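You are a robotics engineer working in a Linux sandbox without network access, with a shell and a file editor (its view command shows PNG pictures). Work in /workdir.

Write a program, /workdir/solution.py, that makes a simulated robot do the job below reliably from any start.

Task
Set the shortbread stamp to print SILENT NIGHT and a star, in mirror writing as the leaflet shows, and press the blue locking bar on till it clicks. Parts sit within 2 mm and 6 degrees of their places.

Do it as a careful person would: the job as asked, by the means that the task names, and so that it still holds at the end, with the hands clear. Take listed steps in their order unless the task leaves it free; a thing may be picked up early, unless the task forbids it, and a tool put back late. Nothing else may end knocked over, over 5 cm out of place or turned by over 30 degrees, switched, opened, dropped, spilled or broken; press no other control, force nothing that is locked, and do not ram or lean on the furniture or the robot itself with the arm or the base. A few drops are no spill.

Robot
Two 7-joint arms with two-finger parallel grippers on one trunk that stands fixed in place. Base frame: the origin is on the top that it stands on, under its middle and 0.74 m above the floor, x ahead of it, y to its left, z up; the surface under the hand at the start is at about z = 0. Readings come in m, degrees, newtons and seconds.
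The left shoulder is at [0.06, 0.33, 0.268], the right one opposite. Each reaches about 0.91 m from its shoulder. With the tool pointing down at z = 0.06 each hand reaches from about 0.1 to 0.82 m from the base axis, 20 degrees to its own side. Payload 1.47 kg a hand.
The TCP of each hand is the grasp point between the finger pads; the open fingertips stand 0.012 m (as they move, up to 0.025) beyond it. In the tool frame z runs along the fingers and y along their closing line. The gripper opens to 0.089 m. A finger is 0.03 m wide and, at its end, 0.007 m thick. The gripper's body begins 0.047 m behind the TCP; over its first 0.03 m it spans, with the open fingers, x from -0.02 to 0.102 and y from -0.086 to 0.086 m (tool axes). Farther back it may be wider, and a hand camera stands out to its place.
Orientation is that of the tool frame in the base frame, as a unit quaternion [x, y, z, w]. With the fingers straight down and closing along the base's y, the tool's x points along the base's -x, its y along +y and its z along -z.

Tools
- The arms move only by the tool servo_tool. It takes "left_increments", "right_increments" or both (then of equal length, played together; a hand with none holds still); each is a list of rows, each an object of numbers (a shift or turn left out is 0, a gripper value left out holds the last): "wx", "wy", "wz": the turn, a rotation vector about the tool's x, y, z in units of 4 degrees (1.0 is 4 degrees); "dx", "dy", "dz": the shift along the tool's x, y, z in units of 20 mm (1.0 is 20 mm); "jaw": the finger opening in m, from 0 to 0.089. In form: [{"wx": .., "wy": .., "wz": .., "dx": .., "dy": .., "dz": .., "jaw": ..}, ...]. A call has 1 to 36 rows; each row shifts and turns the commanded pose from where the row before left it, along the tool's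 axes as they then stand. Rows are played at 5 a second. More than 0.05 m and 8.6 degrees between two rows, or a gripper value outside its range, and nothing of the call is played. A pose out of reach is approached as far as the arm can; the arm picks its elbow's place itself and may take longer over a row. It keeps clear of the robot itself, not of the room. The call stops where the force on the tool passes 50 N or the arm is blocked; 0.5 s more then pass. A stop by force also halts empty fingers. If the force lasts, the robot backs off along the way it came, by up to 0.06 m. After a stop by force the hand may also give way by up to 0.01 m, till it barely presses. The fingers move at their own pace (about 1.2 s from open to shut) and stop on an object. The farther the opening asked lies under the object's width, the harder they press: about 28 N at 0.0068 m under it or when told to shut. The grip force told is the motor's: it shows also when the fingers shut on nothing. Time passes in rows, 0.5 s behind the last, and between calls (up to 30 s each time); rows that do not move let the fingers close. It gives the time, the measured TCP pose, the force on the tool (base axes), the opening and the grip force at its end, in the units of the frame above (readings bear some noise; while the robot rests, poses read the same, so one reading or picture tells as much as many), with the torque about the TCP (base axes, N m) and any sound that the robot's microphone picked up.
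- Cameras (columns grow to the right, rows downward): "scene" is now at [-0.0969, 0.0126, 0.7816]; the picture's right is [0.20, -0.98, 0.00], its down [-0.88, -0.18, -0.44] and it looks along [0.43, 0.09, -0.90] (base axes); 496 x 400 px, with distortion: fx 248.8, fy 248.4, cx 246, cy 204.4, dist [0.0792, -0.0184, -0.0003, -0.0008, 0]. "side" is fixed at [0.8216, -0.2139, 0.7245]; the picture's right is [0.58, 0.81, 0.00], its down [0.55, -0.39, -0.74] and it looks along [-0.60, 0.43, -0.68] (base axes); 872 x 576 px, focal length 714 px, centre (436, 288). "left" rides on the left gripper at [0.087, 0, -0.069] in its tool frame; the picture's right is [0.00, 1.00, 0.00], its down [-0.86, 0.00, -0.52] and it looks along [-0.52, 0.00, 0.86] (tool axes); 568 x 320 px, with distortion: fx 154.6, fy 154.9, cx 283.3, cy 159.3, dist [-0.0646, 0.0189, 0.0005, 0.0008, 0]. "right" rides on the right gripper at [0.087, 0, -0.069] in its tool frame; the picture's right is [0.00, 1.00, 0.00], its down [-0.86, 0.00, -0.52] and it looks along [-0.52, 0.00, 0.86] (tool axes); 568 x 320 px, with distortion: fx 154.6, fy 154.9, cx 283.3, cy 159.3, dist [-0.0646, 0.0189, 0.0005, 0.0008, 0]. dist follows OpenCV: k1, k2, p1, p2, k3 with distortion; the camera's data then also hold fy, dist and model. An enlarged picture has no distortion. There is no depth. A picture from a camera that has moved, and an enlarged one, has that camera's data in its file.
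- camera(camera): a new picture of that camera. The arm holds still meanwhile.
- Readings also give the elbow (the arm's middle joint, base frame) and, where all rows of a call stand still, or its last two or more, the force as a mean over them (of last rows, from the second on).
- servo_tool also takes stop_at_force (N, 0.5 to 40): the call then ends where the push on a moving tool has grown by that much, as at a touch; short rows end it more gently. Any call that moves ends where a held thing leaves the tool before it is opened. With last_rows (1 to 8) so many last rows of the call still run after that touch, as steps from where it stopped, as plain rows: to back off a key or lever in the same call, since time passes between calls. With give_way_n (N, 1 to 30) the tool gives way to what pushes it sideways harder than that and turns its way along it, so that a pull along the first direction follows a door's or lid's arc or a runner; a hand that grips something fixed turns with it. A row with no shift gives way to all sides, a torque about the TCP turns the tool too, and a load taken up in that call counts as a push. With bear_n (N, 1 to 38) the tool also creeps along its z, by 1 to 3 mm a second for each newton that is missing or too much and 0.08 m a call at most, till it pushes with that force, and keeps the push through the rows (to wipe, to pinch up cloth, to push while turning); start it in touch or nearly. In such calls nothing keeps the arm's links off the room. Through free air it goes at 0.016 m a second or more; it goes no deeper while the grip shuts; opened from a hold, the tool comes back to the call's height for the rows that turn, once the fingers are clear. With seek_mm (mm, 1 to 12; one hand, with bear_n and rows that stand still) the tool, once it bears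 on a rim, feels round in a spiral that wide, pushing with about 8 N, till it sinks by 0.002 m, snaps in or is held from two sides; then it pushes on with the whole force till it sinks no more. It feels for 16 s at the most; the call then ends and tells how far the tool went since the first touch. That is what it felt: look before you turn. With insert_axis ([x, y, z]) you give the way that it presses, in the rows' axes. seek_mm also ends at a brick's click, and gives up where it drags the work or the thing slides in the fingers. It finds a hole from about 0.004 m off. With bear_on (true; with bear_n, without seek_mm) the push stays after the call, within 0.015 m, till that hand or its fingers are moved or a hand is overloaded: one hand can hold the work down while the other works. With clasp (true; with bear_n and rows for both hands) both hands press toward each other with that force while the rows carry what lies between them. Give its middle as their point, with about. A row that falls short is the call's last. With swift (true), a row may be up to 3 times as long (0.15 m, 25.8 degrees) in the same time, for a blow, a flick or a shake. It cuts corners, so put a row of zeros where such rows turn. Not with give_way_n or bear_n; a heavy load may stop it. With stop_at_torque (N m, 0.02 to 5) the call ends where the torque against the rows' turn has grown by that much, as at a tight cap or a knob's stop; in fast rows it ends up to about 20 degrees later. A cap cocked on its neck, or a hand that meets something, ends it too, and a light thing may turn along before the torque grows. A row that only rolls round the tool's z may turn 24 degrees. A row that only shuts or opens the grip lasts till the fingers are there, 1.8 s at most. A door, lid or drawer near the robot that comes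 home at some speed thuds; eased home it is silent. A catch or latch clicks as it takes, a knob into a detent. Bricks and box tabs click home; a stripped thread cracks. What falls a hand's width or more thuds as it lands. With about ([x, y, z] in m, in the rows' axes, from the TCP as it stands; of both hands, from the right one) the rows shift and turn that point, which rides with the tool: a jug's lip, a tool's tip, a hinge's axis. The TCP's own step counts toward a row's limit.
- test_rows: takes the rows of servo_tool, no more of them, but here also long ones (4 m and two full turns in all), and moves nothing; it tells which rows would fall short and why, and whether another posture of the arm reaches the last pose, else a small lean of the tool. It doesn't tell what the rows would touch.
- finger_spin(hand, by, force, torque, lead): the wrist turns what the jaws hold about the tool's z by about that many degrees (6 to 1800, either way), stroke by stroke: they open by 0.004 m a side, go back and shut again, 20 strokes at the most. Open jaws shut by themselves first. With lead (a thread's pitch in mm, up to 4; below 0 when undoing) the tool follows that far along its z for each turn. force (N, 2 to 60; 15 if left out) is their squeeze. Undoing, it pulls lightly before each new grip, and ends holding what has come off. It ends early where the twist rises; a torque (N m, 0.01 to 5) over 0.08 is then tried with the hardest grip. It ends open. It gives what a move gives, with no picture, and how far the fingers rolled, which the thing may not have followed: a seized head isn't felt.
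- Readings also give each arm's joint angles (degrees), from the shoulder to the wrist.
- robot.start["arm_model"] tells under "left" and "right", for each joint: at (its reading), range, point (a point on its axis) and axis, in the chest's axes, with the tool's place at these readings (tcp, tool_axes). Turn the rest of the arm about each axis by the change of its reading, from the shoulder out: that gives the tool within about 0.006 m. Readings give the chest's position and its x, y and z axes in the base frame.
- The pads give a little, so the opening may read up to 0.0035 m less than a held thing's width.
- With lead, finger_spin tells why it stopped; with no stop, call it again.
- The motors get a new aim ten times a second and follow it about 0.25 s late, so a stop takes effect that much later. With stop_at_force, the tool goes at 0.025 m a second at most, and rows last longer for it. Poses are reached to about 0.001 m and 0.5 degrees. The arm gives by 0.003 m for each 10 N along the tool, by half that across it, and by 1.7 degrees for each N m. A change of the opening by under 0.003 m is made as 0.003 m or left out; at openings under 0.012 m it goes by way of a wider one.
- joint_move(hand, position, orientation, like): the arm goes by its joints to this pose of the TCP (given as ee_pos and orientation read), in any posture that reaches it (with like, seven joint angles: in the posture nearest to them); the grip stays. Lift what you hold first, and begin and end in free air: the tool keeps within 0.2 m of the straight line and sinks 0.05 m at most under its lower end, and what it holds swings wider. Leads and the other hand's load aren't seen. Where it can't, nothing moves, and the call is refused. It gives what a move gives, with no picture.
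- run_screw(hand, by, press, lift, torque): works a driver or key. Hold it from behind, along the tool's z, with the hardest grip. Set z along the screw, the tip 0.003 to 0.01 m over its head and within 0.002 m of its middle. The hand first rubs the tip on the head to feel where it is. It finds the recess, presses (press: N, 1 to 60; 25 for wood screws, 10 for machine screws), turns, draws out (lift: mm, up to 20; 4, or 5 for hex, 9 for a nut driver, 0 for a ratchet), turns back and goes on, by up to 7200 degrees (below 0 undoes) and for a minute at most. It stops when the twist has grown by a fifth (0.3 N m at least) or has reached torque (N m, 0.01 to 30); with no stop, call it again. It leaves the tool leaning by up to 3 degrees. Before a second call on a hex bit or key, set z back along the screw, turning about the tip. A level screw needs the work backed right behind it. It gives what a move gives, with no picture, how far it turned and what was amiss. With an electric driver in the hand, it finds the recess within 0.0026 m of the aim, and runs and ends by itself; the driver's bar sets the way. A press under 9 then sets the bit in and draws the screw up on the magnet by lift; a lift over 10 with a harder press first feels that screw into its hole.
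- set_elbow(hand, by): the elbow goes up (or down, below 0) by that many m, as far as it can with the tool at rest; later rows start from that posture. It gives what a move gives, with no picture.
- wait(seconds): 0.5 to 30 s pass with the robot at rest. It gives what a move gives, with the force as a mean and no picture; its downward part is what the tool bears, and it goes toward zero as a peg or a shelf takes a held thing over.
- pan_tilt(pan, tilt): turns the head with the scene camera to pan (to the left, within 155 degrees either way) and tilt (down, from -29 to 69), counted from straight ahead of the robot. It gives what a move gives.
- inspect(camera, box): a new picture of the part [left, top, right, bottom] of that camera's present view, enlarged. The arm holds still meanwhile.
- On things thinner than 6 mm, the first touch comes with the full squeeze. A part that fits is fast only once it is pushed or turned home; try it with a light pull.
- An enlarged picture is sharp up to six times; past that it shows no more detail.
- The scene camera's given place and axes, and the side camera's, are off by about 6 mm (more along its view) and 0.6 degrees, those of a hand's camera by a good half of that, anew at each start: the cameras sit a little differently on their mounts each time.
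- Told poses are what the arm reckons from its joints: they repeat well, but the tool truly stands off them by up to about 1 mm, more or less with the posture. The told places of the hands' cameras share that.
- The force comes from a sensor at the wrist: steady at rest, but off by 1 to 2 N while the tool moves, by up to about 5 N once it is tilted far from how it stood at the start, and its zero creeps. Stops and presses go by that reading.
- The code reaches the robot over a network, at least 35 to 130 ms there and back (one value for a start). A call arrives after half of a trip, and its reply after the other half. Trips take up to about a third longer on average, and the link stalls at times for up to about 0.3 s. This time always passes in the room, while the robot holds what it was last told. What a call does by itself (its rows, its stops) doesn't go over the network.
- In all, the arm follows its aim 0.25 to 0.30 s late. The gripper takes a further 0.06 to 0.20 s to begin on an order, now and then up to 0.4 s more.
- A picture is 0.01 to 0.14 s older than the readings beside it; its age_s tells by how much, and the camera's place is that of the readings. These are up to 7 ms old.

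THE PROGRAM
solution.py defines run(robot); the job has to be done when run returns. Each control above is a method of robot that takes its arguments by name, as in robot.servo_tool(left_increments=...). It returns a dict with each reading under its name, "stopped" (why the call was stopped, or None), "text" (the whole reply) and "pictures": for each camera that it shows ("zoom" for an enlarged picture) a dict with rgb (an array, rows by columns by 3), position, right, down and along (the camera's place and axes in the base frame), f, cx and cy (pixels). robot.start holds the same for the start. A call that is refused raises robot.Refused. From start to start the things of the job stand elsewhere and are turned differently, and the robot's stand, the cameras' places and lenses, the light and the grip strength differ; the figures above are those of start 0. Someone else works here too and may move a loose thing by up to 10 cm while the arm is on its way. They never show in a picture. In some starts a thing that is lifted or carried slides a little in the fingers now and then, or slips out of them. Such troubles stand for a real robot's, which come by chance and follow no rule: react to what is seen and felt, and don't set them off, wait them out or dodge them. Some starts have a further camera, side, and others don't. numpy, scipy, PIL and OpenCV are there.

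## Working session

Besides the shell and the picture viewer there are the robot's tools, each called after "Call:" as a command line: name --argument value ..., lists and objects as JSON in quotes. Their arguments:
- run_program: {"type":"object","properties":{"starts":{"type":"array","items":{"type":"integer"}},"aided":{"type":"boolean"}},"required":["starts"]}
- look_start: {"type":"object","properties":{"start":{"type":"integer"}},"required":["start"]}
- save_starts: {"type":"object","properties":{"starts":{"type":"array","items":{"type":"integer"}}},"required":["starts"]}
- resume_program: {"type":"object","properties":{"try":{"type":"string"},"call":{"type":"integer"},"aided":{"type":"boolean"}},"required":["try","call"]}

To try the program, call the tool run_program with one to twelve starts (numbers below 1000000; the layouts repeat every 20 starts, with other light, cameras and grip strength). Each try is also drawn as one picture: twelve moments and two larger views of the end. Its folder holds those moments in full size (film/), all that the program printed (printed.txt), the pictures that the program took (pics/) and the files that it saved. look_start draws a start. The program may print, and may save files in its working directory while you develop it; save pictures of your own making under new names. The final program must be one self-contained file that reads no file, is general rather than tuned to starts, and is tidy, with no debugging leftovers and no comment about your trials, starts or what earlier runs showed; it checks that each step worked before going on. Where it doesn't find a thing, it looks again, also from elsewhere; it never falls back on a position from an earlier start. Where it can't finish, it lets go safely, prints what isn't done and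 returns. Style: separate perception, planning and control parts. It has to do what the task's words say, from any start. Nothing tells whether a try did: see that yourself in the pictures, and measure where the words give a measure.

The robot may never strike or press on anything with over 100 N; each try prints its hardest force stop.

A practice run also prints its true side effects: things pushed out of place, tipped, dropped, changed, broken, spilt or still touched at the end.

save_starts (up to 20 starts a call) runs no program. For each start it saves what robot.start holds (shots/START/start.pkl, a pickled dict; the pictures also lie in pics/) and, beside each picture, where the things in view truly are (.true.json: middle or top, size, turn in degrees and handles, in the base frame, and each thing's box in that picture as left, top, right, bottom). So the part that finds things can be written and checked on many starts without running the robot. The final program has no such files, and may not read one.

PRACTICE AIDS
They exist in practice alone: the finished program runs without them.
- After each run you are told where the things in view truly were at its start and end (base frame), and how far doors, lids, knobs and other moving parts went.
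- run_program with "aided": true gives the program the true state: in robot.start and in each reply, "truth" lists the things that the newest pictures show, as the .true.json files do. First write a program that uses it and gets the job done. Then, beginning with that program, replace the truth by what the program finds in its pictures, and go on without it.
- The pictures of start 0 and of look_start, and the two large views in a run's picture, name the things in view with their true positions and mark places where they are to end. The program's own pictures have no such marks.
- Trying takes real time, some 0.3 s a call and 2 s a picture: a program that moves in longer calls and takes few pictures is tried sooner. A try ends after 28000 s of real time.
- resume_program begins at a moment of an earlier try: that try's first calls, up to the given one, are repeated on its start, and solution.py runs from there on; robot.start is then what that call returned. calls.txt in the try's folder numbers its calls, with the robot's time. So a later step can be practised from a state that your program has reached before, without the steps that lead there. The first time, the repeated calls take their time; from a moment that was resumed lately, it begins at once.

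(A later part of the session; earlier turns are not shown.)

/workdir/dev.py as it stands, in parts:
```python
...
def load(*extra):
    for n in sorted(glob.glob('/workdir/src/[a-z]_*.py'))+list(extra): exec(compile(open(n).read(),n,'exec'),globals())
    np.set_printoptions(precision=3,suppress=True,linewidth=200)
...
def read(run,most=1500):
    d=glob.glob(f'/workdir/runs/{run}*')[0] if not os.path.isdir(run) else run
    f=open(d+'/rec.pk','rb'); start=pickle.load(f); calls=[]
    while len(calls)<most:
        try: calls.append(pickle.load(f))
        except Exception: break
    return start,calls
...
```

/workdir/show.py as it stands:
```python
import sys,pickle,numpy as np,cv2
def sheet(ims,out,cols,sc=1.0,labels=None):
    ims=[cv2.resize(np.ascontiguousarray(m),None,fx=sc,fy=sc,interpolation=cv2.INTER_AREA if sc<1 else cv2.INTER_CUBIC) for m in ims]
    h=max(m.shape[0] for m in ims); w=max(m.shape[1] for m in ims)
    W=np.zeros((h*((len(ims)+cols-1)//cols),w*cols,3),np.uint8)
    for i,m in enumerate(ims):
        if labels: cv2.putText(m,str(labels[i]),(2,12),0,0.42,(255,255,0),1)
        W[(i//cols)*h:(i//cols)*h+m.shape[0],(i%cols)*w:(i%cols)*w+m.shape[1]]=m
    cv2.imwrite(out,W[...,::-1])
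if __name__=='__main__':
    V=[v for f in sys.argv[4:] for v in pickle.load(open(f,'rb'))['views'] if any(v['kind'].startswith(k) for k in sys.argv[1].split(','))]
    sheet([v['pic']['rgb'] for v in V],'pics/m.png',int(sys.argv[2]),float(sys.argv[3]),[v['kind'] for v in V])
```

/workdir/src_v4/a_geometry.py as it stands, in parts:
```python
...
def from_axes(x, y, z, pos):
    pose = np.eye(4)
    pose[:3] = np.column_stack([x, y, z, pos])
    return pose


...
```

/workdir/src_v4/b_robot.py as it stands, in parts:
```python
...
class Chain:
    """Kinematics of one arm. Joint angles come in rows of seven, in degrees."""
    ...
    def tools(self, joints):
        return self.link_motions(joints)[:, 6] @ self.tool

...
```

Call:
run_program --starts '[301,312,317,324,335,336]'

```text
start 301: the program ran to its end; ended at 991 s after 613 calls; force stops 0; side effects: none; picture: runs/027_start301/film.png
truly, at the start (base frame, m): stamp plate middle [0.237, -0.055, 0.024], turned -133.0 degrees; letter s tile middle [0.376, -0.385, 0.021], turned 21.0 degrees; letter i tile middle [0.343, 0.2, 0.021], turned 125.0 degrees; letter l tile middle [0.293, 0.252, 0.021], turned 36.0 degrees; letter e tile middle [0.413, 0.159, 0.021], turned -136.0 degrees; letter n tile middle [0.19, -0.251, 0.021], turned 72.0 degrees; letter t tile middle [0.348, 0.097, 0.021], turned -18.0 degrees; letter n tile middle [0.237, -0.373, 0.021], turned -162.0 degrees; letter i tile middle [0.274, 0.2, 0.021], turned -171.0 degrees; letter g tile middle [0.388, -0.224, 0.021], turned -10.0 degrees; letter h tile middle [0.217, 0.158, 0.021], turned -116.0 degrees; letter t tile middle [0.248, 0.11, 0.021], turned 144.0 degrees; star tile middle [0.386, -0.326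, 0.021], turned 10.0 degrees; locking bar middle [0.396, -0.059, 0.025], turned -91.0 degrees; letter j tile middle [0.327, -0.198, 0.021], turned -177.0 degrees; letter y tile middle [0.263, -0.312, 0.021], turned -12.0 degrees
truly, at the end (base frame, m): stamp plate middle [0.237, -0.054, 0.024], turned -133.0 degrees; letter s tile middle [0.215, -0.13, 0.031], turned 47.0 degrees; letter i tile middle [0.235, -0.109, 0.031], turned 47.0 degrees; letter l tile middle [0.254, -0.089, 0.031], turned -133.0 degrees; letter e tile middle [0.273, -0.068, 0.031], turned -133.0 degrees; letter n tile middle [0.292, -0.047, 0.031], turned 47.0 degrees; letter t tile middle [0.311, -0.027, 0.031], turned -133.0 degrees; letter n tile middle [0.163, -0.081, 0.031], turned 47.0 degrees; letter i tile middle [0.182, -0.06, 0.031], turned -132.0 degrees; letter g tile middle [0.201, -0.039, 0.031], turned -133.0 degrees; letter h tile middle [0.22, -0.02, 0.031], turned -133.0 degrees; letter t tile middle [0.24, 0.001, 0.031], turned -133.0 degrees; star tile middle [0.258, 0.022, 0.031], turned 48.0 degrees; locking bar middle [0.237, -0.054, 0.033], turned 47.0 degrees; letter y tile middle [0.263, -0.312, 0.021], turned -12.0 degrees; letter o tile middle [0.265, -0.196, 0.021], turned -173.0 degrees
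Trouble: DROP.
Trouble: DROP.
Trouble: DROP.
Trouble: DROP.
Trouble: DROP.
Trouble: DROP.
The stamp is set and its bar has clicked home.
wall 1734 cpu 189

start 312: the program ran to its end; ended at 1362 s after 828 calls; force stops 0; side effects: none; picture: runs/027_start312/film.png
truly, at the start (base frame, m): stamp plate middle [0.254, 0.008, 0.024], turned -90.0 degrees; letter s tile middle [0.411, -0.248, 0.021], turned 118.0 degrees; letter i tile middle [0.261, 0.141, 0.021], turned 168.0 degrees; letter l tile middle [0.161, 0.239, 0.021], turned 64.0 degrees; letter e tile middle [0.352, 0.116, 0.021], turned 7.0 degrees; letter n tile middle [0.223, -0.223, 0.021], turned -169.0 degrees; letter t tile middle [0.407, 0.151, 0.021], turned 125.0 degrees; letter n tile middle [0.16, -0.285, 0.021], turned 107.0 degrees; letter i tile middle [0.302, 0.257, 0.021], turned 101.0 degrees; letter g tile middle [0.415, -0.183, 0.021], turned -103.0 degrees; letter h tile middle [0.257, 0.184, 0.021], turned -121.0 degrees; letter t tile middle [0.298, 0.329, 0.021], turned -2.0 degrees; star tile middle [0.254, -0.177, 0.021], turned 104.0 degrees; locking bar middle [0.389, 0.008, 0.025], turned -90.0 degrees; letter j tile middle [0.323, -0.132, 0.021], turned -175.0 degrees; shortbread stamp leaflet middle [0.556, 0.035, 0.133], turned -92.0 degrees
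truly, at the end (base frame, m): stamp plate middle [0.254, 0.007, 0.024], turned -90.0 degrees; letter s tile middle [0.29, -0.062, 0.031], turned -90.0 degrees; letter i tile middle [0.219, -0.034, 0.031], turned -90.0 degrees; letter l tile middle [0.291, -0.007, 0.031], turned -90.0 degrees; letter e tile middle [0.29, 0.022, 0.031], turned -90.0 degrees; letter n tile middle [0.291, 0.05, 0.031], turned -90.0 degrees; letter t tile middle [0.219, 0.05, 0.031], turned -90.0 degrees; letter n tile middle [0.218, -0.063, 0.031], turned 90.0 degrees; letter i tile middle [0.29, -0.034, 0.031], turned 90.0 degrees; letter g tile middle [0.219, -0.006, 0.031], turned -90.0 degrees; letter h tile middle [0.219, 0.022, 0.031], turned 90.0 degrees; letter t tile middle [0.291, 0.077, 0.031], turned -90.0 degrees; star tile middle [0.218, 0.078, 0.031], turned 90.0 degrees; locking bar middle [0.254, 0.007, 0.033], turned -90.0 degrees; letter y tile middle [0.261, -0.248, 0.021], turned -10.0 degrees
Trouble: DROP.
Trouble: a tile is not where it was.
Trouble: DROP.
free None [ 0.338 -0.022  0.02 ] 99
Trouble: DROP.
Trouble: DROP.
Trouble: DROP.
Trouble: DROP.
Trouble: the left arm did not get through: stopped (left hand): the held thing left the tool; the commanded pose is now the measured one.
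free None [0.263 0.049 0.035] 99
The stamp is set and its bar has clicked home.
wall 2494 cpu 285

start 317: the program ran to its end; ended at 1424 s after 855 calls; force stops 0; side effects: none; picture: runs/027_start317/film.png
truly, at the start (base frame, m): stamp plate middle [0.252, 0.002, 0.024], turned 3.0 degrees; letter s tile middle [0.227, -0.159, 0.021], turned 24.0 degrees; letter i tile middle [0.415, 0.255, 0.021], turned 93.0 degrees; letter l tile middle [0.278, 0.132, 0.021], turned -115.0 degrees; letter e tile middle [0.471, 0.146, 0.011], turned -94.0 degrees; letter n tile middle [0.349, -0.326, 0.021], turned -175.0 degrees; letter t tile middle [0.407, 0.162, 0.021], turned -163.0 degrees; letter n tile middle [0.29, -0.345, 0.021], turned 68.0 degrees; letter i tile middle [0.364, 0.271, 0.021], turned 81.0 degrees; letter g tile middle [0.436, -0.155, 0.021], turned -135.0 degrees; letter h tile middle [0.251, 0.311, 0.021], turned -133.0 degrees; letter t tile middle [0.234, 0.153, 0.021], turned 98.0 degrees; star tile middle [0.203, -0.291, 0.021], turned 87.0 degrees; locking bar middle [0.4, 0.0, 0.025], turned -90.0 degrees; letter j tile middle [0.334, -0.14, 0.021], turned -175.0 degrees; letter o tile middle [0.272, -0.14, 0.021], turned -172.0 degrees
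truly, at the end (base frame, m): stamp plate middle [0.251, 0.002, 0.024], turned 4.0 degrees; letter s tile middle [0.319, 0.042, 0.031], turned 2.0 degrees; letter i tile middle [0.296, -0.031, 0.031], turned 4.0 degrees; letter l tile middle [0.263, 0.039, 0.031], turned 4.0 degrees; letter e tile middle [0.235, 0.037, 0.031], turned 4.0 degrees; letter n tile middle [0.323, -0.029, 0.031], turned 4.0 degrees; letter t tile middle [0.212, -0.036, 0.031], turned 4.0 degrees; letter n tile middle [0.207, 0.035, 0.031], turned -176.0 degrees; letter i tile middle [0.291, 0.041, 0.031], turned 4.0 degrees; letter g tile middle [0.268, -0.033, 0.031], turned 4.0 degrees; letter h tile middle [0.239, -0.035, 0.031], turned -177.0 degrees; letter t tile middle [0.179, 0.034, 0.031], turned 4.0 degrees; star tile middle [0.184, -0.038, 0.031], turned -176.0 degrees; locking bar middle [0.251, 0.002, 0.033], turned 4.0 degrees; letter y tile middle [0.272, -0.256, 0.021], turned -10.0 degrees
Trouble: DROP.
Trouble: DROP.
Trouble: DROP.
Trouble: a tile is not where it was.
Trouble: DROP.
Trouble: DROP.
Trouble: DROP.
Trouble: DROP.
free None [0.363 0.005 0.021] 101
Trouble: DROP.
The stamp is set and its bar has clicked home.
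wall 2582 cpu 251

start 324: the program ran to its end; ended at 1692 s after 786 calls; force stops 0; side effects: none; picture: runs/027_start324/film.png
truly, at the start (base frame, m): stamp plate middle [0.223, 0.073, 0.024], turned -173.0 degrees; letter s tile middle [0.349, -0.247, 0.021], turned 171.0 degrees; letter i tile middle [0.282, 0.354, 0.021], turned 13.0 degrees; letter l tile middle [0.219, 0.177, 0.021], turned 11.0 degrees; letter e tile middle [0.391, 0.173, 0.021], turned 62.0 degrees; letter n tile middle [0.296, -0.277, 0.021], turned -113.0 degrees; letter t tile middle [0.384, 0.119, 0.021], turned -176.0 degrees; letter n tile middle [0.37, -0.199, 0.021], turned 86.0 degrees; letter i tile middle [0.387, 0.279, 0.021], turned -137.0 degrees; letter g tile middle [0.315, -0.046, 0.021], turned 141.0 degrees; letter h tile middle [0.241, 0.416, 0.015], turned -13.0 degrees; letter t tile middle [0.277, 0.294, 0.021], turned -28.0 degrees; star tile middle [0.13, -0.135, 0.01], turned -17.0 degrees; locking bar middle [0.407, -0.057, 0.021], turned 103.0 degrees; letter j tile middle [0.334, -0.09, 0.021], turned -175.0 degrees; shortbread stamp leaflet middle [0.579, 0.043, 0.133], turned -90.0 degrees
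truly, at the end (base frame, m): stamp plate middle [0.225, 0.074, 0.024], turned -173.0 degrees; letter s tile middle [0.16, 0.029, 0.031], turned -173.0 degrees; letter i tile middle [0.187, 0.033, 0.031], turned 7.0 degrees; letter l tile middle [0.216, 0.036, 0.031], turned -173.0 degrees; letter e tile middle [0.243, 0.039, 0.031], turned -173.0 degrees; letter n tile middle [0.043, 0.009, 0.011], turned 151.0 degrees; letter t tile middle [0.299, 0.046, 0.031], turned -173.0 degrees; letter n tile middle [0.271, 0.043, 0.031], turned -173.0 degrees; letter i tile middle [0.104, 0.297, 0.01], turned 36.0 degrees; letter g tile middle [0.206, 0.107, 0.031], turned -173.0 degrees; letter h tile middle [0.234, 0.111, 0.031], turned 7.0 degrees; letter t tile middle [0.262, 0.115, 0.031], turned -173.0 degrees; star tile middle [0.289, 0.118, 0.031], turned -173.0 degrees; locking bar middle [0.407, -0.057, 0.021], turned 103.0 degrees; letter y tile middle [0.272, -0.206, 0.021], turned -10.0 degrees
Trouble: DROP.
Trouble: DROP.
Trouble: DROP.
Trouble: DROP.
Trouble: DROP.
free None [0.235 0.158 0.022] 180
Trouble: no way was found to set I N.
Trouble: no way was found to set I N.
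Trouble: no way was found to set I N.
Trouble: no way was found to set I N.
Trouble: no way was found to set I N.
Trouble: no way was found to set I N.
Trouble: no way was found to set I N.
Trouble: no way was found to set I N.
Not done: the bar is not locked. Tiles that are not set: I N.
wall 3184 cpu 685

start 335: the program ran to its end; ended at 1430 s after 793 calls; force stops 0; side effects: none; picture: runs/027_start335/film.png
truly, at the start (base frame, m): stamp plate middle [0.222, 0.05, 0.024], turned 150.0 degrees; letter s tile middle [0.282, -0.281, 0.021], turned 25.0 degrees; letter i tile middle [0.25, 0.426, 0.01], turned 75.0 degrees; letter l tile middle [0.198, 0.209, 0.021], turned -135.0 degrees; letter e tile middle [0.33, 0.222, 0.021], turned 94.0 degrees; letter n tile middle [0.183, -0.288, 0.021], turned -163.0 degrees; letter t tile middle [0.418, 0.174, 0.021], turned -16.0 degrees; letter n tile middle [0.326, -0.261, 0.021], turned -167.0 degrees; letter i tile middle [0.419, 0.288, 0.021], turned -144.0 degrees; letter g tile middle [0.389, -0.116, 0.021], turned 138.0 degrees; letter h tile middle [0.31, 0.344, 0.021], turned -172.0 degrees; letter t tile middle [0.309, 0.273, 0.021], turned 86.0 degrees; star tile middle [0.257, -0.146, 0.021], turned 176.0 degrees; locking bar middle [0.4, 0.05, 0.025], turned -90.0 degrees; letter j tile middle [0.334, -0.09, 0.021], turned -175.0 degrees; shortbread stamp leaflet middle [0.573, 0.118, 0.133], turned -93.0 degrees
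truly, at the end (base frame, m): stamp plate middle [0.222, 0.05, 0.024], turned 150.0 degrees; letter s tile middle [0.144, 0.054, 0.031], turned -30.0 degrees; letter i tile middle [0.204, 0.102, 0.031], turned 150.0 degrees; letter l tile middle [0.192, 0.026, 0.031], turned 150.0 degrees; letter e tile middle [0.217, 0.011, 0.031], turned 150.0 degrees; letter n tile middle [0.18, 0.116, 0.031], turned -30.0 degrees; letter t tile middle [0.265, -0.016, 0.031], turned 149.0 degrees; letter n tile middle [0.241, -0.003, 0.031], turned 150.0 degrees; letter i tile middle [0.168, 0.04, 0.031], turned 150.0 degrees; letter g tile middle [0.228, 0.088, 0.031], turned 150.0 degrees; letter h tile middle [0.253, 0.074, 0.031], turned 150.0 degrees; letter t tile middle [0.277, 0.06, 0.031], turned 150.0 degrees; star tile middle [0.301, 0.046, 0.031], turned -30.0 degrees; locking bar middle [0.222, 0.05, 0.033], turned -30.0 degrees; letter y tile middle [0.272, -0.206, 0.021], turned -10.0 degrees
Trouble: DROP.
Trouble: DROP.
Trouble: a tile is not where it was.
Trouble: DROP.
Trouble: DROP.
free None [ 0.256 -0.061  0.021] 101
Trouble: DROP.
Trouble: DROP.
Trouble: DROP.
The stamp is set and its bar has clicked home.
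wall 2505 cpu 356

start 336: the program ran to its end; ended at 1091 s after 648 calls; force stops 0; side effects: none; picture: runs/027_start336/film.png
truly, at the start (base frame, m): stamp plate middle [0.221, -0.061, 0.024], turned 176.0 degrees; letter s tile middle [0.202, -0.368, 0.021], turned 37.0 degrees; letter i tile middle [0.292, 0.295, 0.021], turned 79.0 degrees; letter l tile middle [0.243, 0.236, 0.021], turned 109.0 degrees; letter e tile middle [0.436, 0.079, 0.021], turned -67.0 degrees; letter n tile middle [0.279, -0.379, 0.021], turned -31.0 degrees; letter t tile middle [0.421, 0.132, 0.021], turned -48.0 degrees; letter n tile middle [0.173, -0.273, 0.021], turned 107.0 degrees; letter i tile middle [0.322, 0.225, 0.021], turned 45.0 degrees; letter g tile middle [0.414, -0.169, 0.021], turned -81.0 degrees; letter h tile middle [0.233, 0.319, 0.015], turned -93.0 degrees; letter t tile middle [0.132, 0.127, 0.01], turned -14.0 degrees; star tile middle [0.278, -0.233, 0.021], turned -70.0 degrees; locking bar middle [0.4, -0.042, 0.025], turned -89.0 degrees; letter j tile middle [0.335, -0.183, 0.021], turned -175.0 degrees; letter o tile middle [0.273, -0.183, 0.021], turned -172.0 degrees
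truly, at the end (base frame, m): stamp plate middle [0.22, -0.061, 0.024], turned 176.0 degrees; letter s tile middle [0.147, -0.092, 0.031], turned 176.0 degrees; letter i tile middle [0.176, -0.093, 0.031], turned -4.0 degrees; letter l tile middle [0.203, -0.096, 0.031], turned 176.0 degrees; letter e tile middle [0.231, -0.098, 0.031], turned 176.0 degrees; letter n tile middle [0.279, -0.379, 0.021], turned -31.0 degrees; letter t tile middle [0.288, -0.102, 0.031], turned 176.0 degrees; letter n tile middle [0.259, -0.1, 0.031], turned 176.0 degrees; letter i tile middle [0.304, 0.067, 0.021], turned 60.0 degrees; letter g tile middle [0.208, -0.024, 0.031], turned 176.0 degrees; letter h tile middle [0.237, -0.026, 0.031], turned 176.0 degrees; letter t tile middle [0.313, 0.126, 0.02], turned -16.0 degrees; star tile middle [0.292, -0.03, 0.031], turned -4.0 degrees; locking bar middle [0.4, -0.042, 0.025], turned -89.0 degrees; green work board middle [0.305, -0.043, 0.009], turned -89.0 degrees; letter j tile middle [0.335, -0.183, 0.021], turned -175.0 degrees
Trouble: DROP.
Trouble: DROP.
Trouble: DROP.
Trouble: DROP.
Trouble: DROP.
Trouble: a tile is not where it was.
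Trouble: a tile is not where it was put down.
Trouble: the right arm found no place to look from.
Trouble: the right arm found no place to look from.
Trouble: the right arm found no place to look from.
Trouble: the right arm found no place to look from.
Trouble: the right arm found no place to look from.
Trouble: the right arm found no place to look from.
Not done: the bar is not locked. Tiles that are not set: T N E L I S * T H G I N.
wall 2004 cpu 234
```

```bash
cd /workdir; tail -32 runs/027_start336/calls.txt | cut -c1-220; timeout 570 python3 trace.py 027_start336 560 700
```

```text
615 1022.5 s joint_move
616 1022.6 s inspect
617 1022.7 s inspect
618 1022.9 s inspect
619 1023.0 s inspect
620 1023.2 s inspect
621 1023.3 s inspect
622 1035.1 s joint_move
623 1035.3 s inspect
624 1041.8 s joint_move
625 1042.0 s inspect
626 1050.0 s joint_move
627 1050.2 s inspect
628 1056.4 s joint_move
629 1056.5 s inspect
630 1066.7 s joint_move
631 1068.0 s joint_move
632 1069.2 s servo_tool
633 1069.3 s inspect
634 1069.6 s test_rows
635 1072.0 s servo_tool
636 1073.7 s servo_tool
637 1075.1 s servo_tool
638 1076.5 s servo_tool
639 1077.0 s test_rows
640 1080.4 s servo_tool
641 1080.7 s test_rows
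642 1083.2 s servo_tool
643 1085.4 s servo_tool
644 1087.9 s servo_tool
645 1088.9 s servo_tool
646 1090.6 s servo_tool
566  940s track_tile H (300 260 10.0 | h90 t0) [ 0.   0.  -0.1]
573  949s track_held [-0.1 -0.3 -0.1  0.  -1.   0. ]
577  956s feel_toward l short 6.5 stopped in row 5 (left
578  960s feel_in l True [-0.3 -0.1 -0.4] gap 18.8
581  962s direct_move (278 -379 10.0 | h-30 t0) None
581  962s direct_move (278 -379 10.0 | h-30 t0) None
581  962s turning_move None (143 124 11.8 | h171 t99) None
581  962s turning_move None (127 107 11.8 | h-118 t99) pick (124 103 30 | y-117 r0 p9) w24 down (302 104 41 | y-120 r0 p11) tile (305 109 22.2 | h-120 t101)
584  971s track_tile None (127 107 11.8 | h-118 t99) [-0.1  0.2 -0. ]
598  991s study_tile [300. 100.  20.] -> None (305 108 21.7 | h-120 t99)
598  991s direct_move (278 -379 10.0 | h-30 t0) None
598  991s direct_move (278 -379 10.0 | h-30 t0) None
598  991s turning_move None (143 124 11.8 | h171 t99) pick (139 124 29 | y-14 r1 p6) w24 down (245 130 39 | y-0 r0 p4) tile (250 130 22.2 | h180 t101)
600 1001s track_tile None (143 124 11.8 | h171 t99) None
600 1001s >>> Trouble: a tile is not where it was.
621 1022s find_bar (399 -43 18.8 | h90 t1)
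621 1022s find_tiles JNOY doubtful [(314, 124), (299, 99)] clutter 4
625 1042s study_tile [300.  99.  22.] -> None (304 108 21.8 | h-119 t99)
629 1056s study_tile [314. 125.  22.] -> None (322 122 21.7 | h164 t99)
629 1056s direct_move (278 -379 10.0 | h-30 t0) None
629 1056s direct_move (278 -379 10.0 | h-30 t0) None
629 1056s turning_move None (304 108 21.8 | h-119 t99) pick (296 94 39 | y-120 r-0 p54) w24 down (307 72 39 | y-120 r0 p-7) tile (303 65 16.7 | h60 t38)
633 1069s track_tile None (304 108 21.8 | h-119 t99) [-0.2  0.2  0.2]
639 1076s swing_to r REFUSED from (296 96 90 | y-121 r0 p54) to (310 60 280 | y180 r0 p-0)
642 1080s swing_to r REFUSED from (310 60 280 | y180 r0 p0) to (309 75 89 | y-120 r0 p-7)
648 1091s _go right FAILED from (308 75 86 | y-120 r0 p-7) j7 -158
648 1091s _go right FAILED from (308 75 86 | y-120 r0 p-7) j7 -158 to (280 -530 250 | y90 r0 p-0)
648 1091s >>> Trouble: a tile is not where it was put down.
648 1091s _go right FAILED from (308 75 86 | y-120 r0 p-7) j7 -158
648 1091s _go right FAILED from (308 75 86 | y-120 r0 p-7) j7 -158 to (280 -530 250 | y90 r0 p-0)
648 1091s _go right FAILED from (308 75 86 | y-120 r0 p-7) j7 -158
648 1091s _go right FAILED from (308 75 86 | y-120 r0 p-7) j7 -158 to (280 -530 250 | y90 r0 p-0)
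648 1091s _go right FAILED from (308 75 86 | y-120 r0 p-7) j7 -158
648 1091s >>> Trouble: the right arm found no place to look from.
648 1091s _go right FAILED from (308 75 86 | y-120 r0 p-7) j7 -158
648 1091s _go right FAILED from (308 75 86 | y-120 r0 p-7) j7 -158 to (280 -530 250 | y90 r0 p-0)
648 1091s _go right FAILED from (308 75 86 | y-120 r0 p-7) j7 -158
648 1091s _go right FAILED from (308 75 86 | y-120 r0 p-7) j7 -158 to (280 -530 250 | y90 r0 p-0)
648 1091s _go right FAILED from (308 75 86 | y-120 r0 p-7) j7 -158
648 1091s >>> Trouble: the right arm found no place to look from.
648 1091s _go right FAILED from (308 75 86 | y-120 r0 p-7) j7 -158
648 1091s _go right FAILED from (308 75 86 | y-120 r0 p-7) j7 -158 to (280 -530 250 | y90 r0 p-0)
648 1091s _go right FAILED from (308 75 86 | y-120 r0 p-7) j7 -158
648 1091s _go right FAILED from (308 75 86 | y-120 r0 p-7) j7 -158 to (280 -530 250 | y90 r0 p-0)
648 1091s _go right FAILED from (308 75 86 | y-120 r0 p-7) j7 -158
648 1091s >>> Trouble: the right arm found no place to look from.
648 1091s _go right FAILED from (308 75 86 | y-120 r0 p-7) j7 -158
648 1091s _go right FAILED from (308 75 86 | y-120 r0 p-7) j7 -158 to (280 -530 250 | y90 r0 p-0)
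648 1091s _go right FAILED from (308 75 86 | y-120 r0 p-7) j7 -158
648 1091s _go right FAILED from (308 75 86 | y-120 r0 p-7) j7 -158 to (280 -530 250 | y90 r0 p-0)
648 1091s _go right FAILED from (308 75 86 | y-120 r0 p-7) j7 -158
648 1091s >>> Trouble: the right arm found no place to look from.
648 1091s _go right FAILED from (308 75 86 | y-120 r0 p-7) j7 -158
648 1091s _go right FAILED from (308 75 86 | y-120 r0 p-7) j7 -158 to (280 -530 250 | y90 r0 p-0)
648 1091s _go right FAILED from (308 75 86 | y-120 r0 p-7) j7 -158
648 1091s _go right FAILED from (308 75 86 | y-120 r0 p-7) j7 -158 to (280 -530 250 | y90 r0 p-0)
648 1091s _go right FAILED from (308 75 86 | y-120 r0 p-7) j7 -158
648 1091s >>> Trouble: the right arm found no place to look from.
648 1091s _go right FAILED from (308 75 86 | y-120 r0 p-7) j7 -158
648 1091s _go right FAILED from (308 75 86 | y-120 r0 p-7) j7 -158 to (280 -530 250 | y90 r0 p-0)
648 1091s _go right FAILED from (308 75 86 | y-120 r0 p-7) j7 -158
648 1091s _go right FAILED from (308 75 86 | y-120 r0 p-7) j7 -158 to (280 -530 250 | y90 r0 p-0)
648 1091s _go right FAILED from (308 75 86 | y-120 r0 p-7) j7 -158
648 1091s >>> Trouble: the right arm found no place to look from.
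648 1091s _go right FAILED from (308 75 86 | y-120 r0 p-7) j7 -158 to (280 -530 250 | y90 r0 p-0)
648 1091s _go right FAILED from (308 75 86 | y-120 r0 p-7) j7 -158 to (280 -530 250 | y90 r0 p-0)
648 1091s >>> Not done: the bar is not locked. Tiles that are not set: T N E L I S * T H G I N.
```

View /workdir/runs/027_start336/film.png

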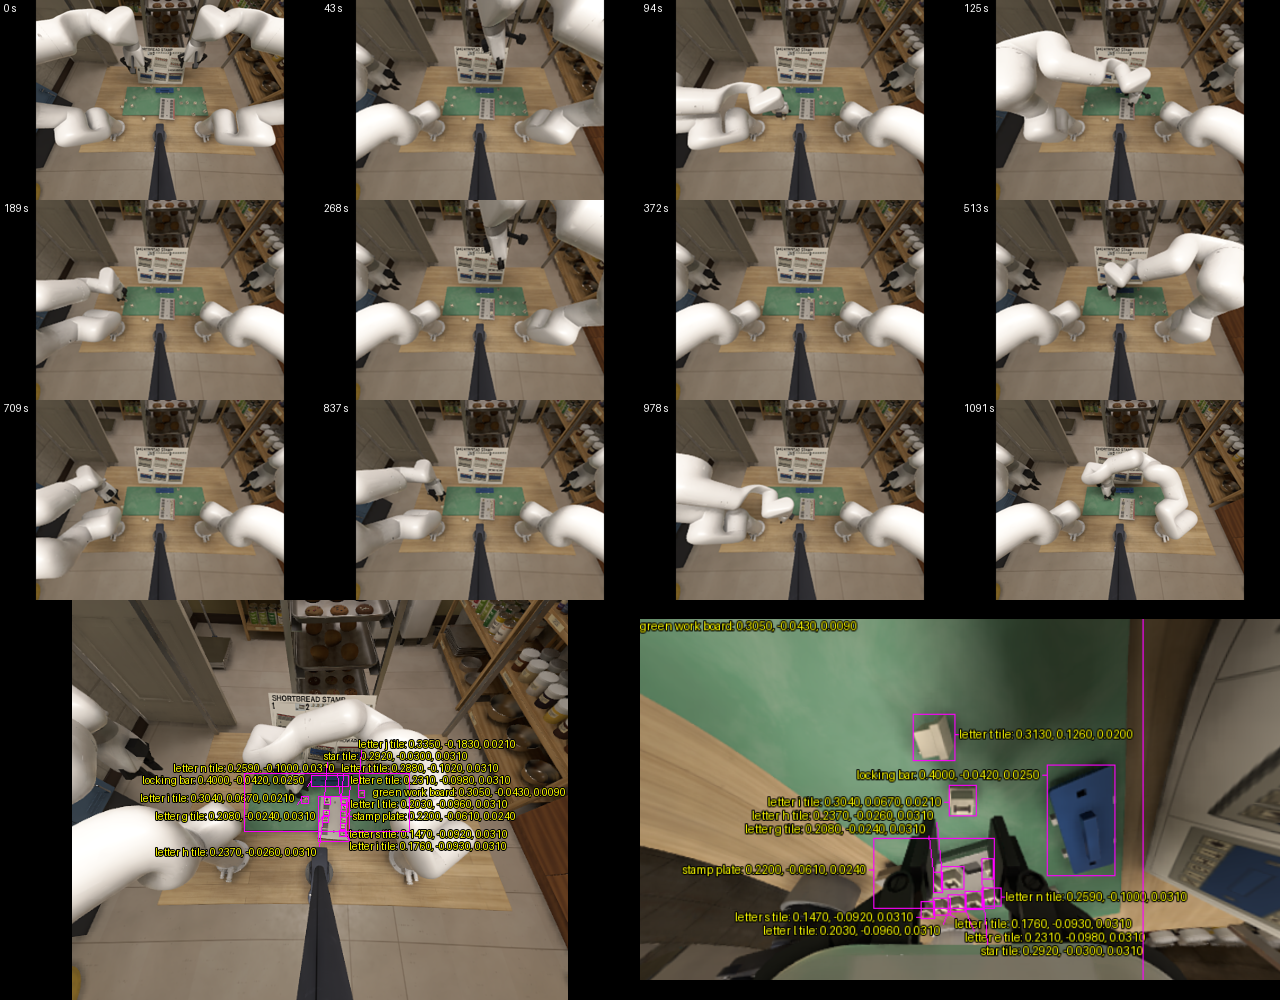

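```bash
cd /workdir; cat > t_336.py <<'E'
import dev; dev.load(); from dev import *
start,calls=read('027_start336')
for k in range(628,len(calls)):
    n,a,r=calls[k]
    if n=='inspect': continue
    print(k,n,{x:np.round(v,3) for x,v in a.items() if x in('position','like')}, r if isinstance(r,str) else (np.round(r.get('right_joint angles',0)),r.get('right_elbow'),r.get('right_ee_pos')))
    if n=='test_rows': print('   ',r['text'][:300])
E
python3 t_336.py; cat src/b_robot.py; cat state.py
```

```text
629 joint_move {'position': array([0.284, 0.073, 0.16 ]), 'like': array([ 61.568,   2.341,   0.   , 164.715,   1.388, -41.404,  -0.311])} (array([ 62.,   2.,  -0., 165.,   2., -42.,  -0.]), [0.091, -0.2731, 0.559], [0.2843, 0.0732, 0.1604])
630 joint_move {'position': array([0.284, 0.073, 0.087]), 'like': array([ 61.404,  23.425,   0.   , 160.807,   0.919, -58.577,   0.157])} (array([ 61.,  24.,   0., 161.,   1., -59.,   0.]), [0.1391, -0.1849, 0.516], [0.2841, 0.0728, 0.0868])
631 servo_tool {} (array([ 61.,  24.,   0., 161.,   1., -59.,   0.]), [0.1391, -0.1849, 0.516], [0.2841, 0.0728, 0.0866])
633 test_rows {} (np.int64(0), None, None)
    every row is in reach
634 servo_tool {} (array([ 62.,  34.,   1., 155.,   3., -64.,   0.]), [0.157, -0.1471, 0.482], [0.2889, 0.0838, 0.0496])
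635 servo_tool {} (array([ 62.,  37.,   1., 152.,   3., -63.,   0.]), [0.163, -0.1389, 0.472], [0.2969, 0.0956, 0.0395])
636 servo_tool {} (array([ 62.,  37.,   1., 152.,   3., -63.,   0.]), [0.163, -0.1389, 0.472], [0.2969, 0.0955, 0.0395])
637 servo_tool {} (array([ 62.,  24.,   1., 156.,   4., -54.,  -1.]), [0.1371, -0.1838, 0.5151], [0.2958, 0.0959, 0.0901])
638 joint_move {'position': array([0.31, 0.06, 0.28]), 'like': array([ 57.315,  -2.824,   0.   , 111.526,  -0.004,  71.297,  57.309])} it found no way there; nothing moved
639 test_rows {} (np.int64(0), None, None)
    every row is in reach
640 servo_tool {} (array([  50.,   30.,   13.,   69.,  174.,  -82., -118.]), [0.174, -0.177, 0.497], [0.3103, 0.0596, 0.2807])
641 joint_move {'position': array([0.309, 0.075, 0.089]), 'like': array([ 58.497,  16.746,   0.   , 118.738,  -0.239,  51.513,  -1.351])} it found no way there; nothing moved
642 test_rows {} (np.int64(0), None, None)
    every row is in reach
643 servo_tool {} (array([  36.,   52.,   43.,   77.,  146.,  -71., -158.]), [0.247, -0.151, 0.4158], [0.3084, 0.0758, 0.0887])
644 servo_tool {} (array([  36.,   55.,   42.,   79.,  144.,  -68., -157.]), [0.2509, -0.148, 0.4051], [0.3076, 0.0739, 0.0565])
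645 servo_tool {} (array([  36.,   56.,   42.,   80.,  143.,  -66., -156.]), [0.2539, -0.1471, 0.4001], [0.3061, 0.072, 0.0386])
646 servo_tool {} (array([  36.,   56.,   42.,   80.,  143.,  -66., -156.]), [0.2539, -0.1471, 0.4001], [0.3062, 0.072, 0.0386])
647 servo_tool {} (array([  36.,   52.,   43.,   77.,  146.,  -71., -158.]), [0.2461, -0.151, 0.4159], [0.308, 0.0758, 0.0865])


# =============================================================================
# The robot's shape
# =============================================================================

TOOL_DOWN = turned(Y, 180)
CAMERA_IN_TOOL = frame((0.087, 0, -0.069)) @ turned(Y, -31.14) @ turned(Z, 90)
FINGER_HALF_WIDTH = 0.015
MOST_LEAN_BACK, MOST_WRIST_ROLL = 50, 165
HEAD_POST = np.array([[0.012 - 0.1 * z, 0, z, 0.05 if z < 0.1 else 0.035]
                      for z in np.arange(0.02, 0.8, 0.04)])
ROBOT_FEET = Boxes.spanning(block(100, 100, 0, 50) + 0.01 * X,
                            *[block(width, width, 0, height) + (0.06, y, 0)
                              for y in (-0.33, 0.33) for width, height in ((124, 15), (100, 200))])


def finger_reach(gap):
    """How far the fingertips stand beyond the TCP at this opening."""
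    return float(np.interp(gap, [0, 0.019, 0.03, 0.04, 0.06, 0.075, 0.089],
                           [0.0244, 0.0252, 0.0249, 0.0242, 0.0213, 0.0175, 0.0123]))


def finger_boxes(gap):
    tip, inner, w = finger_reach(gap), gap / 2, FINGER_HALF_WIDTH
    pairs = []
    for s in (-1, 1):
        pairs += [((-w, s * inner, tip - 0.04), (w, s * (inner + 0.007), tip)),
                  ((-0.008, s * inner, tip - 0.04), (0.008, s * (inner + 0.018), tip - 0.02)),
                  ((-0.016, s * inner, tip - 0.06), (0.016, s * (inner + 0.024), tip - 0.034))]
    return Boxes.spanning(*pairs)


def body_boxes(gap):
    """The gripper's body, its knuckles and the camera on its stalk."""
    knuckle = 0.058 + 0.32 * gap
    body = Boxes.spanning(((-0.02, -0.052, -0.085), (0.02, 0.052, -0.047)),
                          ((-0.008, -knuckle, -0.075), (0.008, knuckle, -0.035)),
                          ((-0.035, -0.05, -0.15), (0.035, 0.05, -0.085)),
                          ((-0.058, -0.018, -0.125), (-0.02, 0.018, -0.078)))
    camera = Boxes.spanning(((-0.016, -0.016, -0.032), (0.016, 0.016, 0)),
                            ((-0.006, 0, -0.028), (0.006, 0.08, -0.012)))
    return body + camera.at(CAMERA_IN_TOOL)


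class Chain:
    """Kinematics of one arm. Joint angles come in rows of seven, in degrees."""

    def __init__(self, model, chest):
        self.zero = np.array(model["at"], float)
        self.limits = np.array(model["range"], float)
        self.points = apply(chest, model["point"])
        self.axes = unit(np.array(model["axis"], float) @ chest[:3, :3].T)
        self.tool = chest @ from_axes(*np.array(model["tool_axes"], float), model["tcp"])
        self.shoulder = self.points[0]
        self.column = np.array([[*self.shoulder[:2], z, r] for z, r in
                                ((0.0, 0.065), (0.05, 0.05), (0.1, 0.05), (0.15, 0.05),
                                 (0.2, 0.06), (0.268, 0.075))])
        self.link_balls = self._cover_links()

    def _cover_links(self):
        """(link, centre, radius) of balls that cover the arm from the shoulder out."""
        shoulder, _, upper, elbow, wrist, _, flange = self.points
        bend = wrist + self.axes[4] * ((elbow - wrist) @ self.axes[4]) * 0.65
        knee = flange - self.tool[:3, 2] * 0.085
        runs = ((1, shoulder, upper, 5, 0.06), (2, upper, elbow, 2, 0.07),
                (3, elbow, bend, 3, 0.065), (4, bend, wrist, 5, 0.048),
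                (4, wrist - 0.035 * self.axes[5], wrist + 0.035 * self.axes[5], 2, 0.052),
                (5, knee, flange, 3, 0.045))
        return [(link, centre, radius) for link, a, b, count, radius in runs
                for centre in np.linspace(a, b, count)]

    def link_motions(self, joints):
        angles = np.radians(joints - self.zero)
        motions = np.tile(np.eye(4), (len(joints), 7, 1, 1))
        turns = Rotation.from_rotvec((angles[:, :, None] * self.axes).reshape(-1, 3))
        motions[:, :, :3, :3] = turns.as_matrix().reshape(-1, 7, 3, 3)
        motions[:, :, :3, 3] = self.points - (motions[:, :, :3, :3] @ self.points[:, :, None])[..., 0]
        for k in range(1, 7):
            motions[:, k] = motions[:, k - 1] @ motions[:, k]
        return motions

    def tools(self, joints):
        return self.link_motions(joints)[:, 6] @ self.tool

    def balls(self, joints):
        """Balls (postures, n, 4) that cover the arm: centre and radius."""
        motions = self.link_motions(joints)
        return np.stack([np.column_stack([motions[:, link, :3, :3] @ centre + motions[:, link, :3, 3],
                                          np.full(len(joints), radius)])
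                         for link, centre, radius in self.link_balls], axis=1)

    def postures(self, targets):
        """Elbow-up joint angles for tool poses, and whether each pose is reached."""
        targets = np.asarray(targets)
        outward = targets[:, :3, 3] - 0.24 * targets[:, :3, 2] - self.shoulder
        azimuth = np.degrees(np.arctan2(outward[:, 1], outward[:, 0]))
        camera_side = np.degrees(np.arctan2(-targets[:, 0, 1], targets[:, 1, 1])) + 180
        sense = np.sign(self.axes[0, 2])
        joints = np.tile([0.0, -5, 0, 135, 0, 50, 0], (len(targets), 1))
        joints[:, 0] = sense * azimuth
        joints[:, 6] = sense * wrap(azimuth - camera_side)
        free = [0, 1, 3, 4, 5, 6]
        for _ in range(25):
            motions = self.link_motions(joints)
            tools = motions[:, 6] @ self.tool
            turn = Rotation.from_matrix(targets[:, :3, :3] @ tools[:, :3, :3].transpose(0, 2, 1))
            error = np.hstack([targets[:, :3, 3] - tools[:, :3, 3], 0.3 * turn.as_rotvec()])
            if np.abs(error).max() < 0.0005:
                break
            axes = (motions[:, :, :3, :3] @ self.axes[:, :, None])[..., 0]
            points = (motions[:, :, :3, :3] @ self.points[:, :, None])[..., 0] + motions[:, :, :3, 3]
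            jac = np.concatenate([np.cross(axes, tools[:, None, :3, 3] - points), 0.3 * axes], 2)[:, free]
            step = np.linalg.solve(jac @ jac.transpose(0, 2, 1) + 2e-4 * np.eye(6), jac @ error[:, :, None])
            step = np.degrees(step[..., 0])
            joints[:, free] += step / np.maximum(1, np.abs(step).max(axis=1, keepdims=True) / 25)
            joints[:, :6] = np.clip(joints[:, :6], self.limits[:6, 0] + 4, self.limits[:6, 1] - 4)
        joints[:, 6] = wrap(joints[:, 6])
        natural = (joints[:, 1] > -MOST_LEAN_BACK) & (np.abs(joints[:, 6]) < MOST_WRIST_ROLL)
        return joints, natural & (np.abs(error).max(axis=1) < 0.002)
"""state(run, k): the job object of a run as it stands when call k is about to be made."""
import sys,types,pickle,os,dev
from cache import convert
def state(run,k):
    f=f'/workdir/runs/{run}/state{k}.pk'
    start=dev.read(run,0)[0]
    if not os.path.exists(f):
        m=types.ModuleType('sol'); sys.modules['sol']=m; ns=m.__dict__
        exec(compile(open(f'/workdir/runs/{run}/solution.py').read(),'sol.py','exec'),ns)
        r=dev.Replay(f'/workdir/runs/{run}'); r.calls=r.calls[:k]
        job=ns['Job'](r)
        try: job.run()
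        except dev.Diverged as e: print('stopped',e)
        c=job.cell
        pickle.dump((convert(job.scene),{k:v for k,v in c.link.readings.items() if k!='pictures'},c.avoided,[(a.mount_error,a.white,a.aim) for a in c.arms]),open(f,'wb'))
    scene,readings,avoided,arms=pickle.load(open(f,'rb'))
    class R: pass
    R.start=start; R.Refused=Exception
    job=dev.Job(R); job.scene.__dict__.update(vars(scene)); job.cell.link.readings.update(readings); job.cell.avoided+=avoided
    for a,(e,w,aim) in zip(job.cell.arms,arms): a.mount_error,a.white,a.aim,a.calibrated=e,w,aim,True
    return job
```

```bash
cd /workdir; cat > t_ref.py <<'E'
import dev; dev.load(); from dev import *
for run in sorted(sum((glob.glob(f'runs/{p}_start*') for p in sys.argv[1:]),[])):
    if not os.path.exists(run+'/rec.pk'): continue
    f=open(run+'/rec.pk','rb'); start=pickle.load(f); J={h:np.array(start[h+'_joint angles']) for h in('left','right')}
    chest=from_axes(*np.array(start["chest axes"],float),start["chest position"]); C={h:Chain(start['arm_model'][h],chest) for h in J}
    k=0; nj=0; odd=0
    while True:
        try: n,a,r=pickle.load(f)
        except Exception: break
        if n=='joint_move':
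            nj+=1; h=a['hand']
            if isinstance(r,str):
                js=np.linspace(J[h],a['like'],30); T=C[h].tools(js); p=T[:,:3,3]; s=np.linspace(p[0],p[-1],30)
                print(run[5:],k,h[0],np.round(J[h]),'->',np.round(a['like']),'stray %.3f sink %.3f'%(np.linalg.norm(p-s,axis=1).max(),s[:,2].min()-p[:,2].min()),np.round(p[0],2),np.round(p[-1],2),r[:28])
        if isinstance(r,dict):
            for h in J:
                if h+'_joint angles' in r:
                    J[h]=np.array(r[h+'_joint angles'])
                    if abs(J[h][4])>100 and not odd: odd=1; print('    FLIPPED',run[5:],k,n,h[0],np.round(J[h]))
        k+=1
E
timeout 580 python3 t_ref.py 025 026 027
```

```text
025_start215 145 r [ 52.  -4.  10. 148.   2.  36. -90.] -> [ 76.  26.   0. 107.  -0.  47.  31.] stray 0.015 sink 0.000 [ 0.24 -0.    0.08] [0.2  0.21 0.08] it found no way there; nothi
025_start217 159 l [ 29. -17.   2. 145.   7.  62.  27.] -> [ 83.   0.   0. 155. -57.  72. 156.] stray 0.048 sink 0.001 [0.32 0.15 0.16] [0.26 0.13 0.1 ] it found no way there; nothi
025_start220 214 l [-18. -29.   2. 166.  -5.  57. 162.] -> [  -0.  -13.    0.  153.    9.   53. -157.] stray 0.006 sink 0.000 [0.26 0.41 0.1 ] [0.34 0.31 0.09] it found no way there; nothi
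025_start225 260 l [  65.  -28.    1.  166.   -9.   73. -150.] -> [ 47.  -5.   0. 147. -25.  67. 153.] stray 0.011 sink 0.000 [0.15 0.22 0.1 ] [0.3 0.2 0.1] it found no way there; nothi
025_start225 261 l [  65.  -28.    1.  166.   -9.   73. -150.] -> [ 48. -12.   0. 143. -23.  77. 149.] stray 0.011 sink 0.000 [0.15 0.22 0.1 ] [0.3  0.2  0.16] it found no way there; nothi
026_start303 459 l [ 17. -35.   1. 173.  18.  40.  94.] -> [ -17.    2.    0.  139.   36.   91. -154.] stray 0.023 sink 0.000 [0.29 0.23 0.09] [0.32 0.26 0.16] it found no way there; nothi
    FLIPPED 026_start312 242 joint_move l [  74.   10.    3.  131. -104.   41.  135.]
026_start317 292 l [ 28. -18.   3. 145.   7.  62.  28.] -> [ 83.   0.   0. 155. -57.  72. 156.] stray 0.047 sink 0.001 [0.32 0.15 0.16] [0.26 0.13 0.1 ] it found no way there; nothi
027_start312 523 l [ 38. -35.   3. 173.  15.  42.  85.] -> [  -7.   -1.    0.  143.   44.   86. -150.] stray 0.027 sink 0.000 [0.23 0.16 0.09] [0.32 0.2  0.16] it found no way there; nothi
027_start312 525 l [ 39. -23.   1. 151.   0.  52.  40.] -> [  -6.    9.    0.  143.   46.   78. -157.] stray 0.037 sink 0.001 [0.31 0.12 0.16] [0.32 0.2  0.1 ] it found no way there; nothi
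027_start312 526 l [ 39. -23.   1. 151.   0.  52.  40.] -> [  -7.   -1.    0.  143.   44.   86. -150.] stray 0.042 sink 0.028 [0.31 0.12 0.16] [0.32 0.2  0.16] it found no way there; nothi
    FLIPPED 027_start312 617 servo_tool r [  58.   -3.    3.  157.  105.   16. -130.]
027_start312 639 l [ 26. -27.   2. 169.  20.  34. 102.] -> [  -7.   -1.    0.  143.   44.   86. -150.] stray 0.031 sink 0.002 [0.3  0.18 0.09] [0.32 0.2  0.16] it found no way there; nothi
027_start312 641 l [ 24. -38.   2. 163.  15.  50. 107.] -> [  -6.    9.    0.  143.   46.   78. -157.] stray 0.020 sink 0.000 [0.3  0.18 0.16] [0.32 0.2  0.1 ] it found no way there; nothi
027_start312 642 l [ 24. -38.   2. 163.  15.  50. 107.] -> [  -7.   -1.    0.  143.   44.   86. -150.] stray 0.026 sink 0.017 [0.3  0.18 0.16] [0.32 0.2  0.16] it found no way there; nothi
027_start312 765 l [ 28. -20.   0. 161.  13.  40.  69.] -> [  -7.   -1.    0.  143.   44.   86. -150.] stray 0.034 sink 0.002 [0.31 0.17 0.09] [0.32 0.2  0.16] it found no way there; nothi
027_start312 767 l [ 26. -29.   1. 156.  10.  55.  72.] -> [  -6.    9.    0.  143.   46.   78. -157.] stray 0.023 sink 0.000 [0.31 0.17 0.16] [0.32 0.2  0.1 ] it found no way there; nothi
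027_start312 768 l [ 26. -29.   1. 156.  10.  55.  72.] -> [  -7.   -1.    0.  143.   44.   86. -150.] stray 0.028 sink 0.019 [0.31 0.17 0.16] [0.32 0.2  0.16] it found no way there; nothi
027_start312 770 l [ 38. -23.   2. 151.   0.  52.  40.] -> [  -6.    9.    0.  143.   46.   78. -157.] stray 0.037 sink 0.001 [0.31 0.12 0.16] [0.32 0.2  0.1 ] it found no way there; nothi
027_start312 771 l [ 38. -23.   2. 151.   0.  52.  40.] -> [  -7.   -1.    0.  143.   44.   86. -150.] stray 0.042 sink 0.028 [0.31 0.12 0.16] [0.32 0.2  0.16] it found no way there; nothi
    FLIPPED 027_start317 387 joint_move r [ 76. -20.   4. 170. 100.  -1.  84.]
027_start317 395 r [ 82. -16.  -1. 166. 104.  -3.  82.] -> [ 40. -23.   0. 151.  -0.  52.  40.] stray 0.102 sink 0.000 [ 0.2  -0.03  0.09] [ 0.31 -0.12  0.16] it found no way there; nothi
027_start317 398 r [ 37. -23.   3. 152.   2.  52.  39.] -> [102. -23.   0. 173. -58.  60. 146.] stray 0.036 sink 0.000 [ 0.31 -0.12  0.16] [ 0.17 -0.12  0.09] it found no way there; nothi
027_start317 400 r [ 38. -30.   2. 136.   1.  74.  39.] -> [102. -23.   0. 173. -58.  60. 146.] stray 0.022 sink 0.000 [ 0.31 -0.12  0.28] [ 0.17 -0.12  0.09] it found no way there; nothi
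027_start317 420 r [ 46. -21.   0. 161.  12.  48.  39.] -> [ 72.  -1.   0. 143. -40.  88. 153.] stray 0.049 sink 0.003 [ 0.23 -0.12  0.09] [ 0.28 -0.16  0.16] it found no way there; nothi
027_start317 749 l [ 33. -13.  -0. 155.  16.  42.  64.] -> [  -1.   -1.    0.  144.   49.   83. -148.] stray 0.033 sink 0.002 [0.31 0.13 0.09] [0.32 0.16 0.16] it found no way there; nothi
027_start317 751 l [ 32. -22.   0. 150.  13.  55.  67.] -> [   1.    9.    0.  144.   51.   76. -156.] stray 0.024 sink 0.000 [0.31 0.13 0.16] [0.32 0.16 0.1 ] it found no way there; nothi
027_start317 752 l [ 32. -22.   0. 150.  13.  55.  67.] -> [  -1.   -1.    0.  144.   49.   83. -148.] stray 0.029 sink 0.019 [0.31 0.13 0.16] [0.32 0.16 0.16] it found no way there; nothi
027_start324 374 r [ 96. -35.  -1. 173. -27.  55. -50.] -> [  12.   -2.    0.  141.   33.   88. -154.] stray 0.044 sink 0.000 [ 0.11 -0.13  0.09] [ 0.26 -0.15  0.16] it found no way there; nothi
027_start335 278 r [ 56.  -4.   2. 148.  -1.  36.  88.] -> [ 76.  26.   0. 107.  -0.  47.  31.] stray 0.020 sink 0.000 [ 0.26 -0.02  0.09] [0.2  0.21 0.08] it found no way there; nothi
027_start335 610 l [ 37. -23.   3. 151.   1.  52.  39.] -> [  -3.    8.    0.  146.   48.   77. -157.] stray 0.039 sink 0.001 [0.31 0.12 0.16] [0.31 0.18 0.1 ] it found no way there; nothi
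027_start335 611 l [ 37. -23.   3. 151.   1.  52.  39.] -> [  -4.   -3.    0.  145.   46.   84. -149.] stray 0.044 sink 0.029 [0.31 0.12 0.16] [0.31 0.18 0.16] it found no way there; nothi
    FLIPPED 027_start336 285 joint_move r [  55.   -2.  -10.  153.  106.   34. -143.]
027_start336 638 r [ 62.  24.   1. 156.   4. -54.  -1.] -> [ 57.  -3.   0. 112.  -0.  71.  57.] stray 0.092 sink 0.003 [0.3  0.1  0.09] [0.31 0.06 0.28] it found no way there; nothi
027_start336 641 r [  50.   30.   13.   69.  174.  -82. -118.] -> [ 58.  17.   0. 119.  -0.  52.  -1.] stray 0.304 sink 0.000 [0.31 0.06 0.28] [0.31 0.08 0.09] it found no way there; nothi
```

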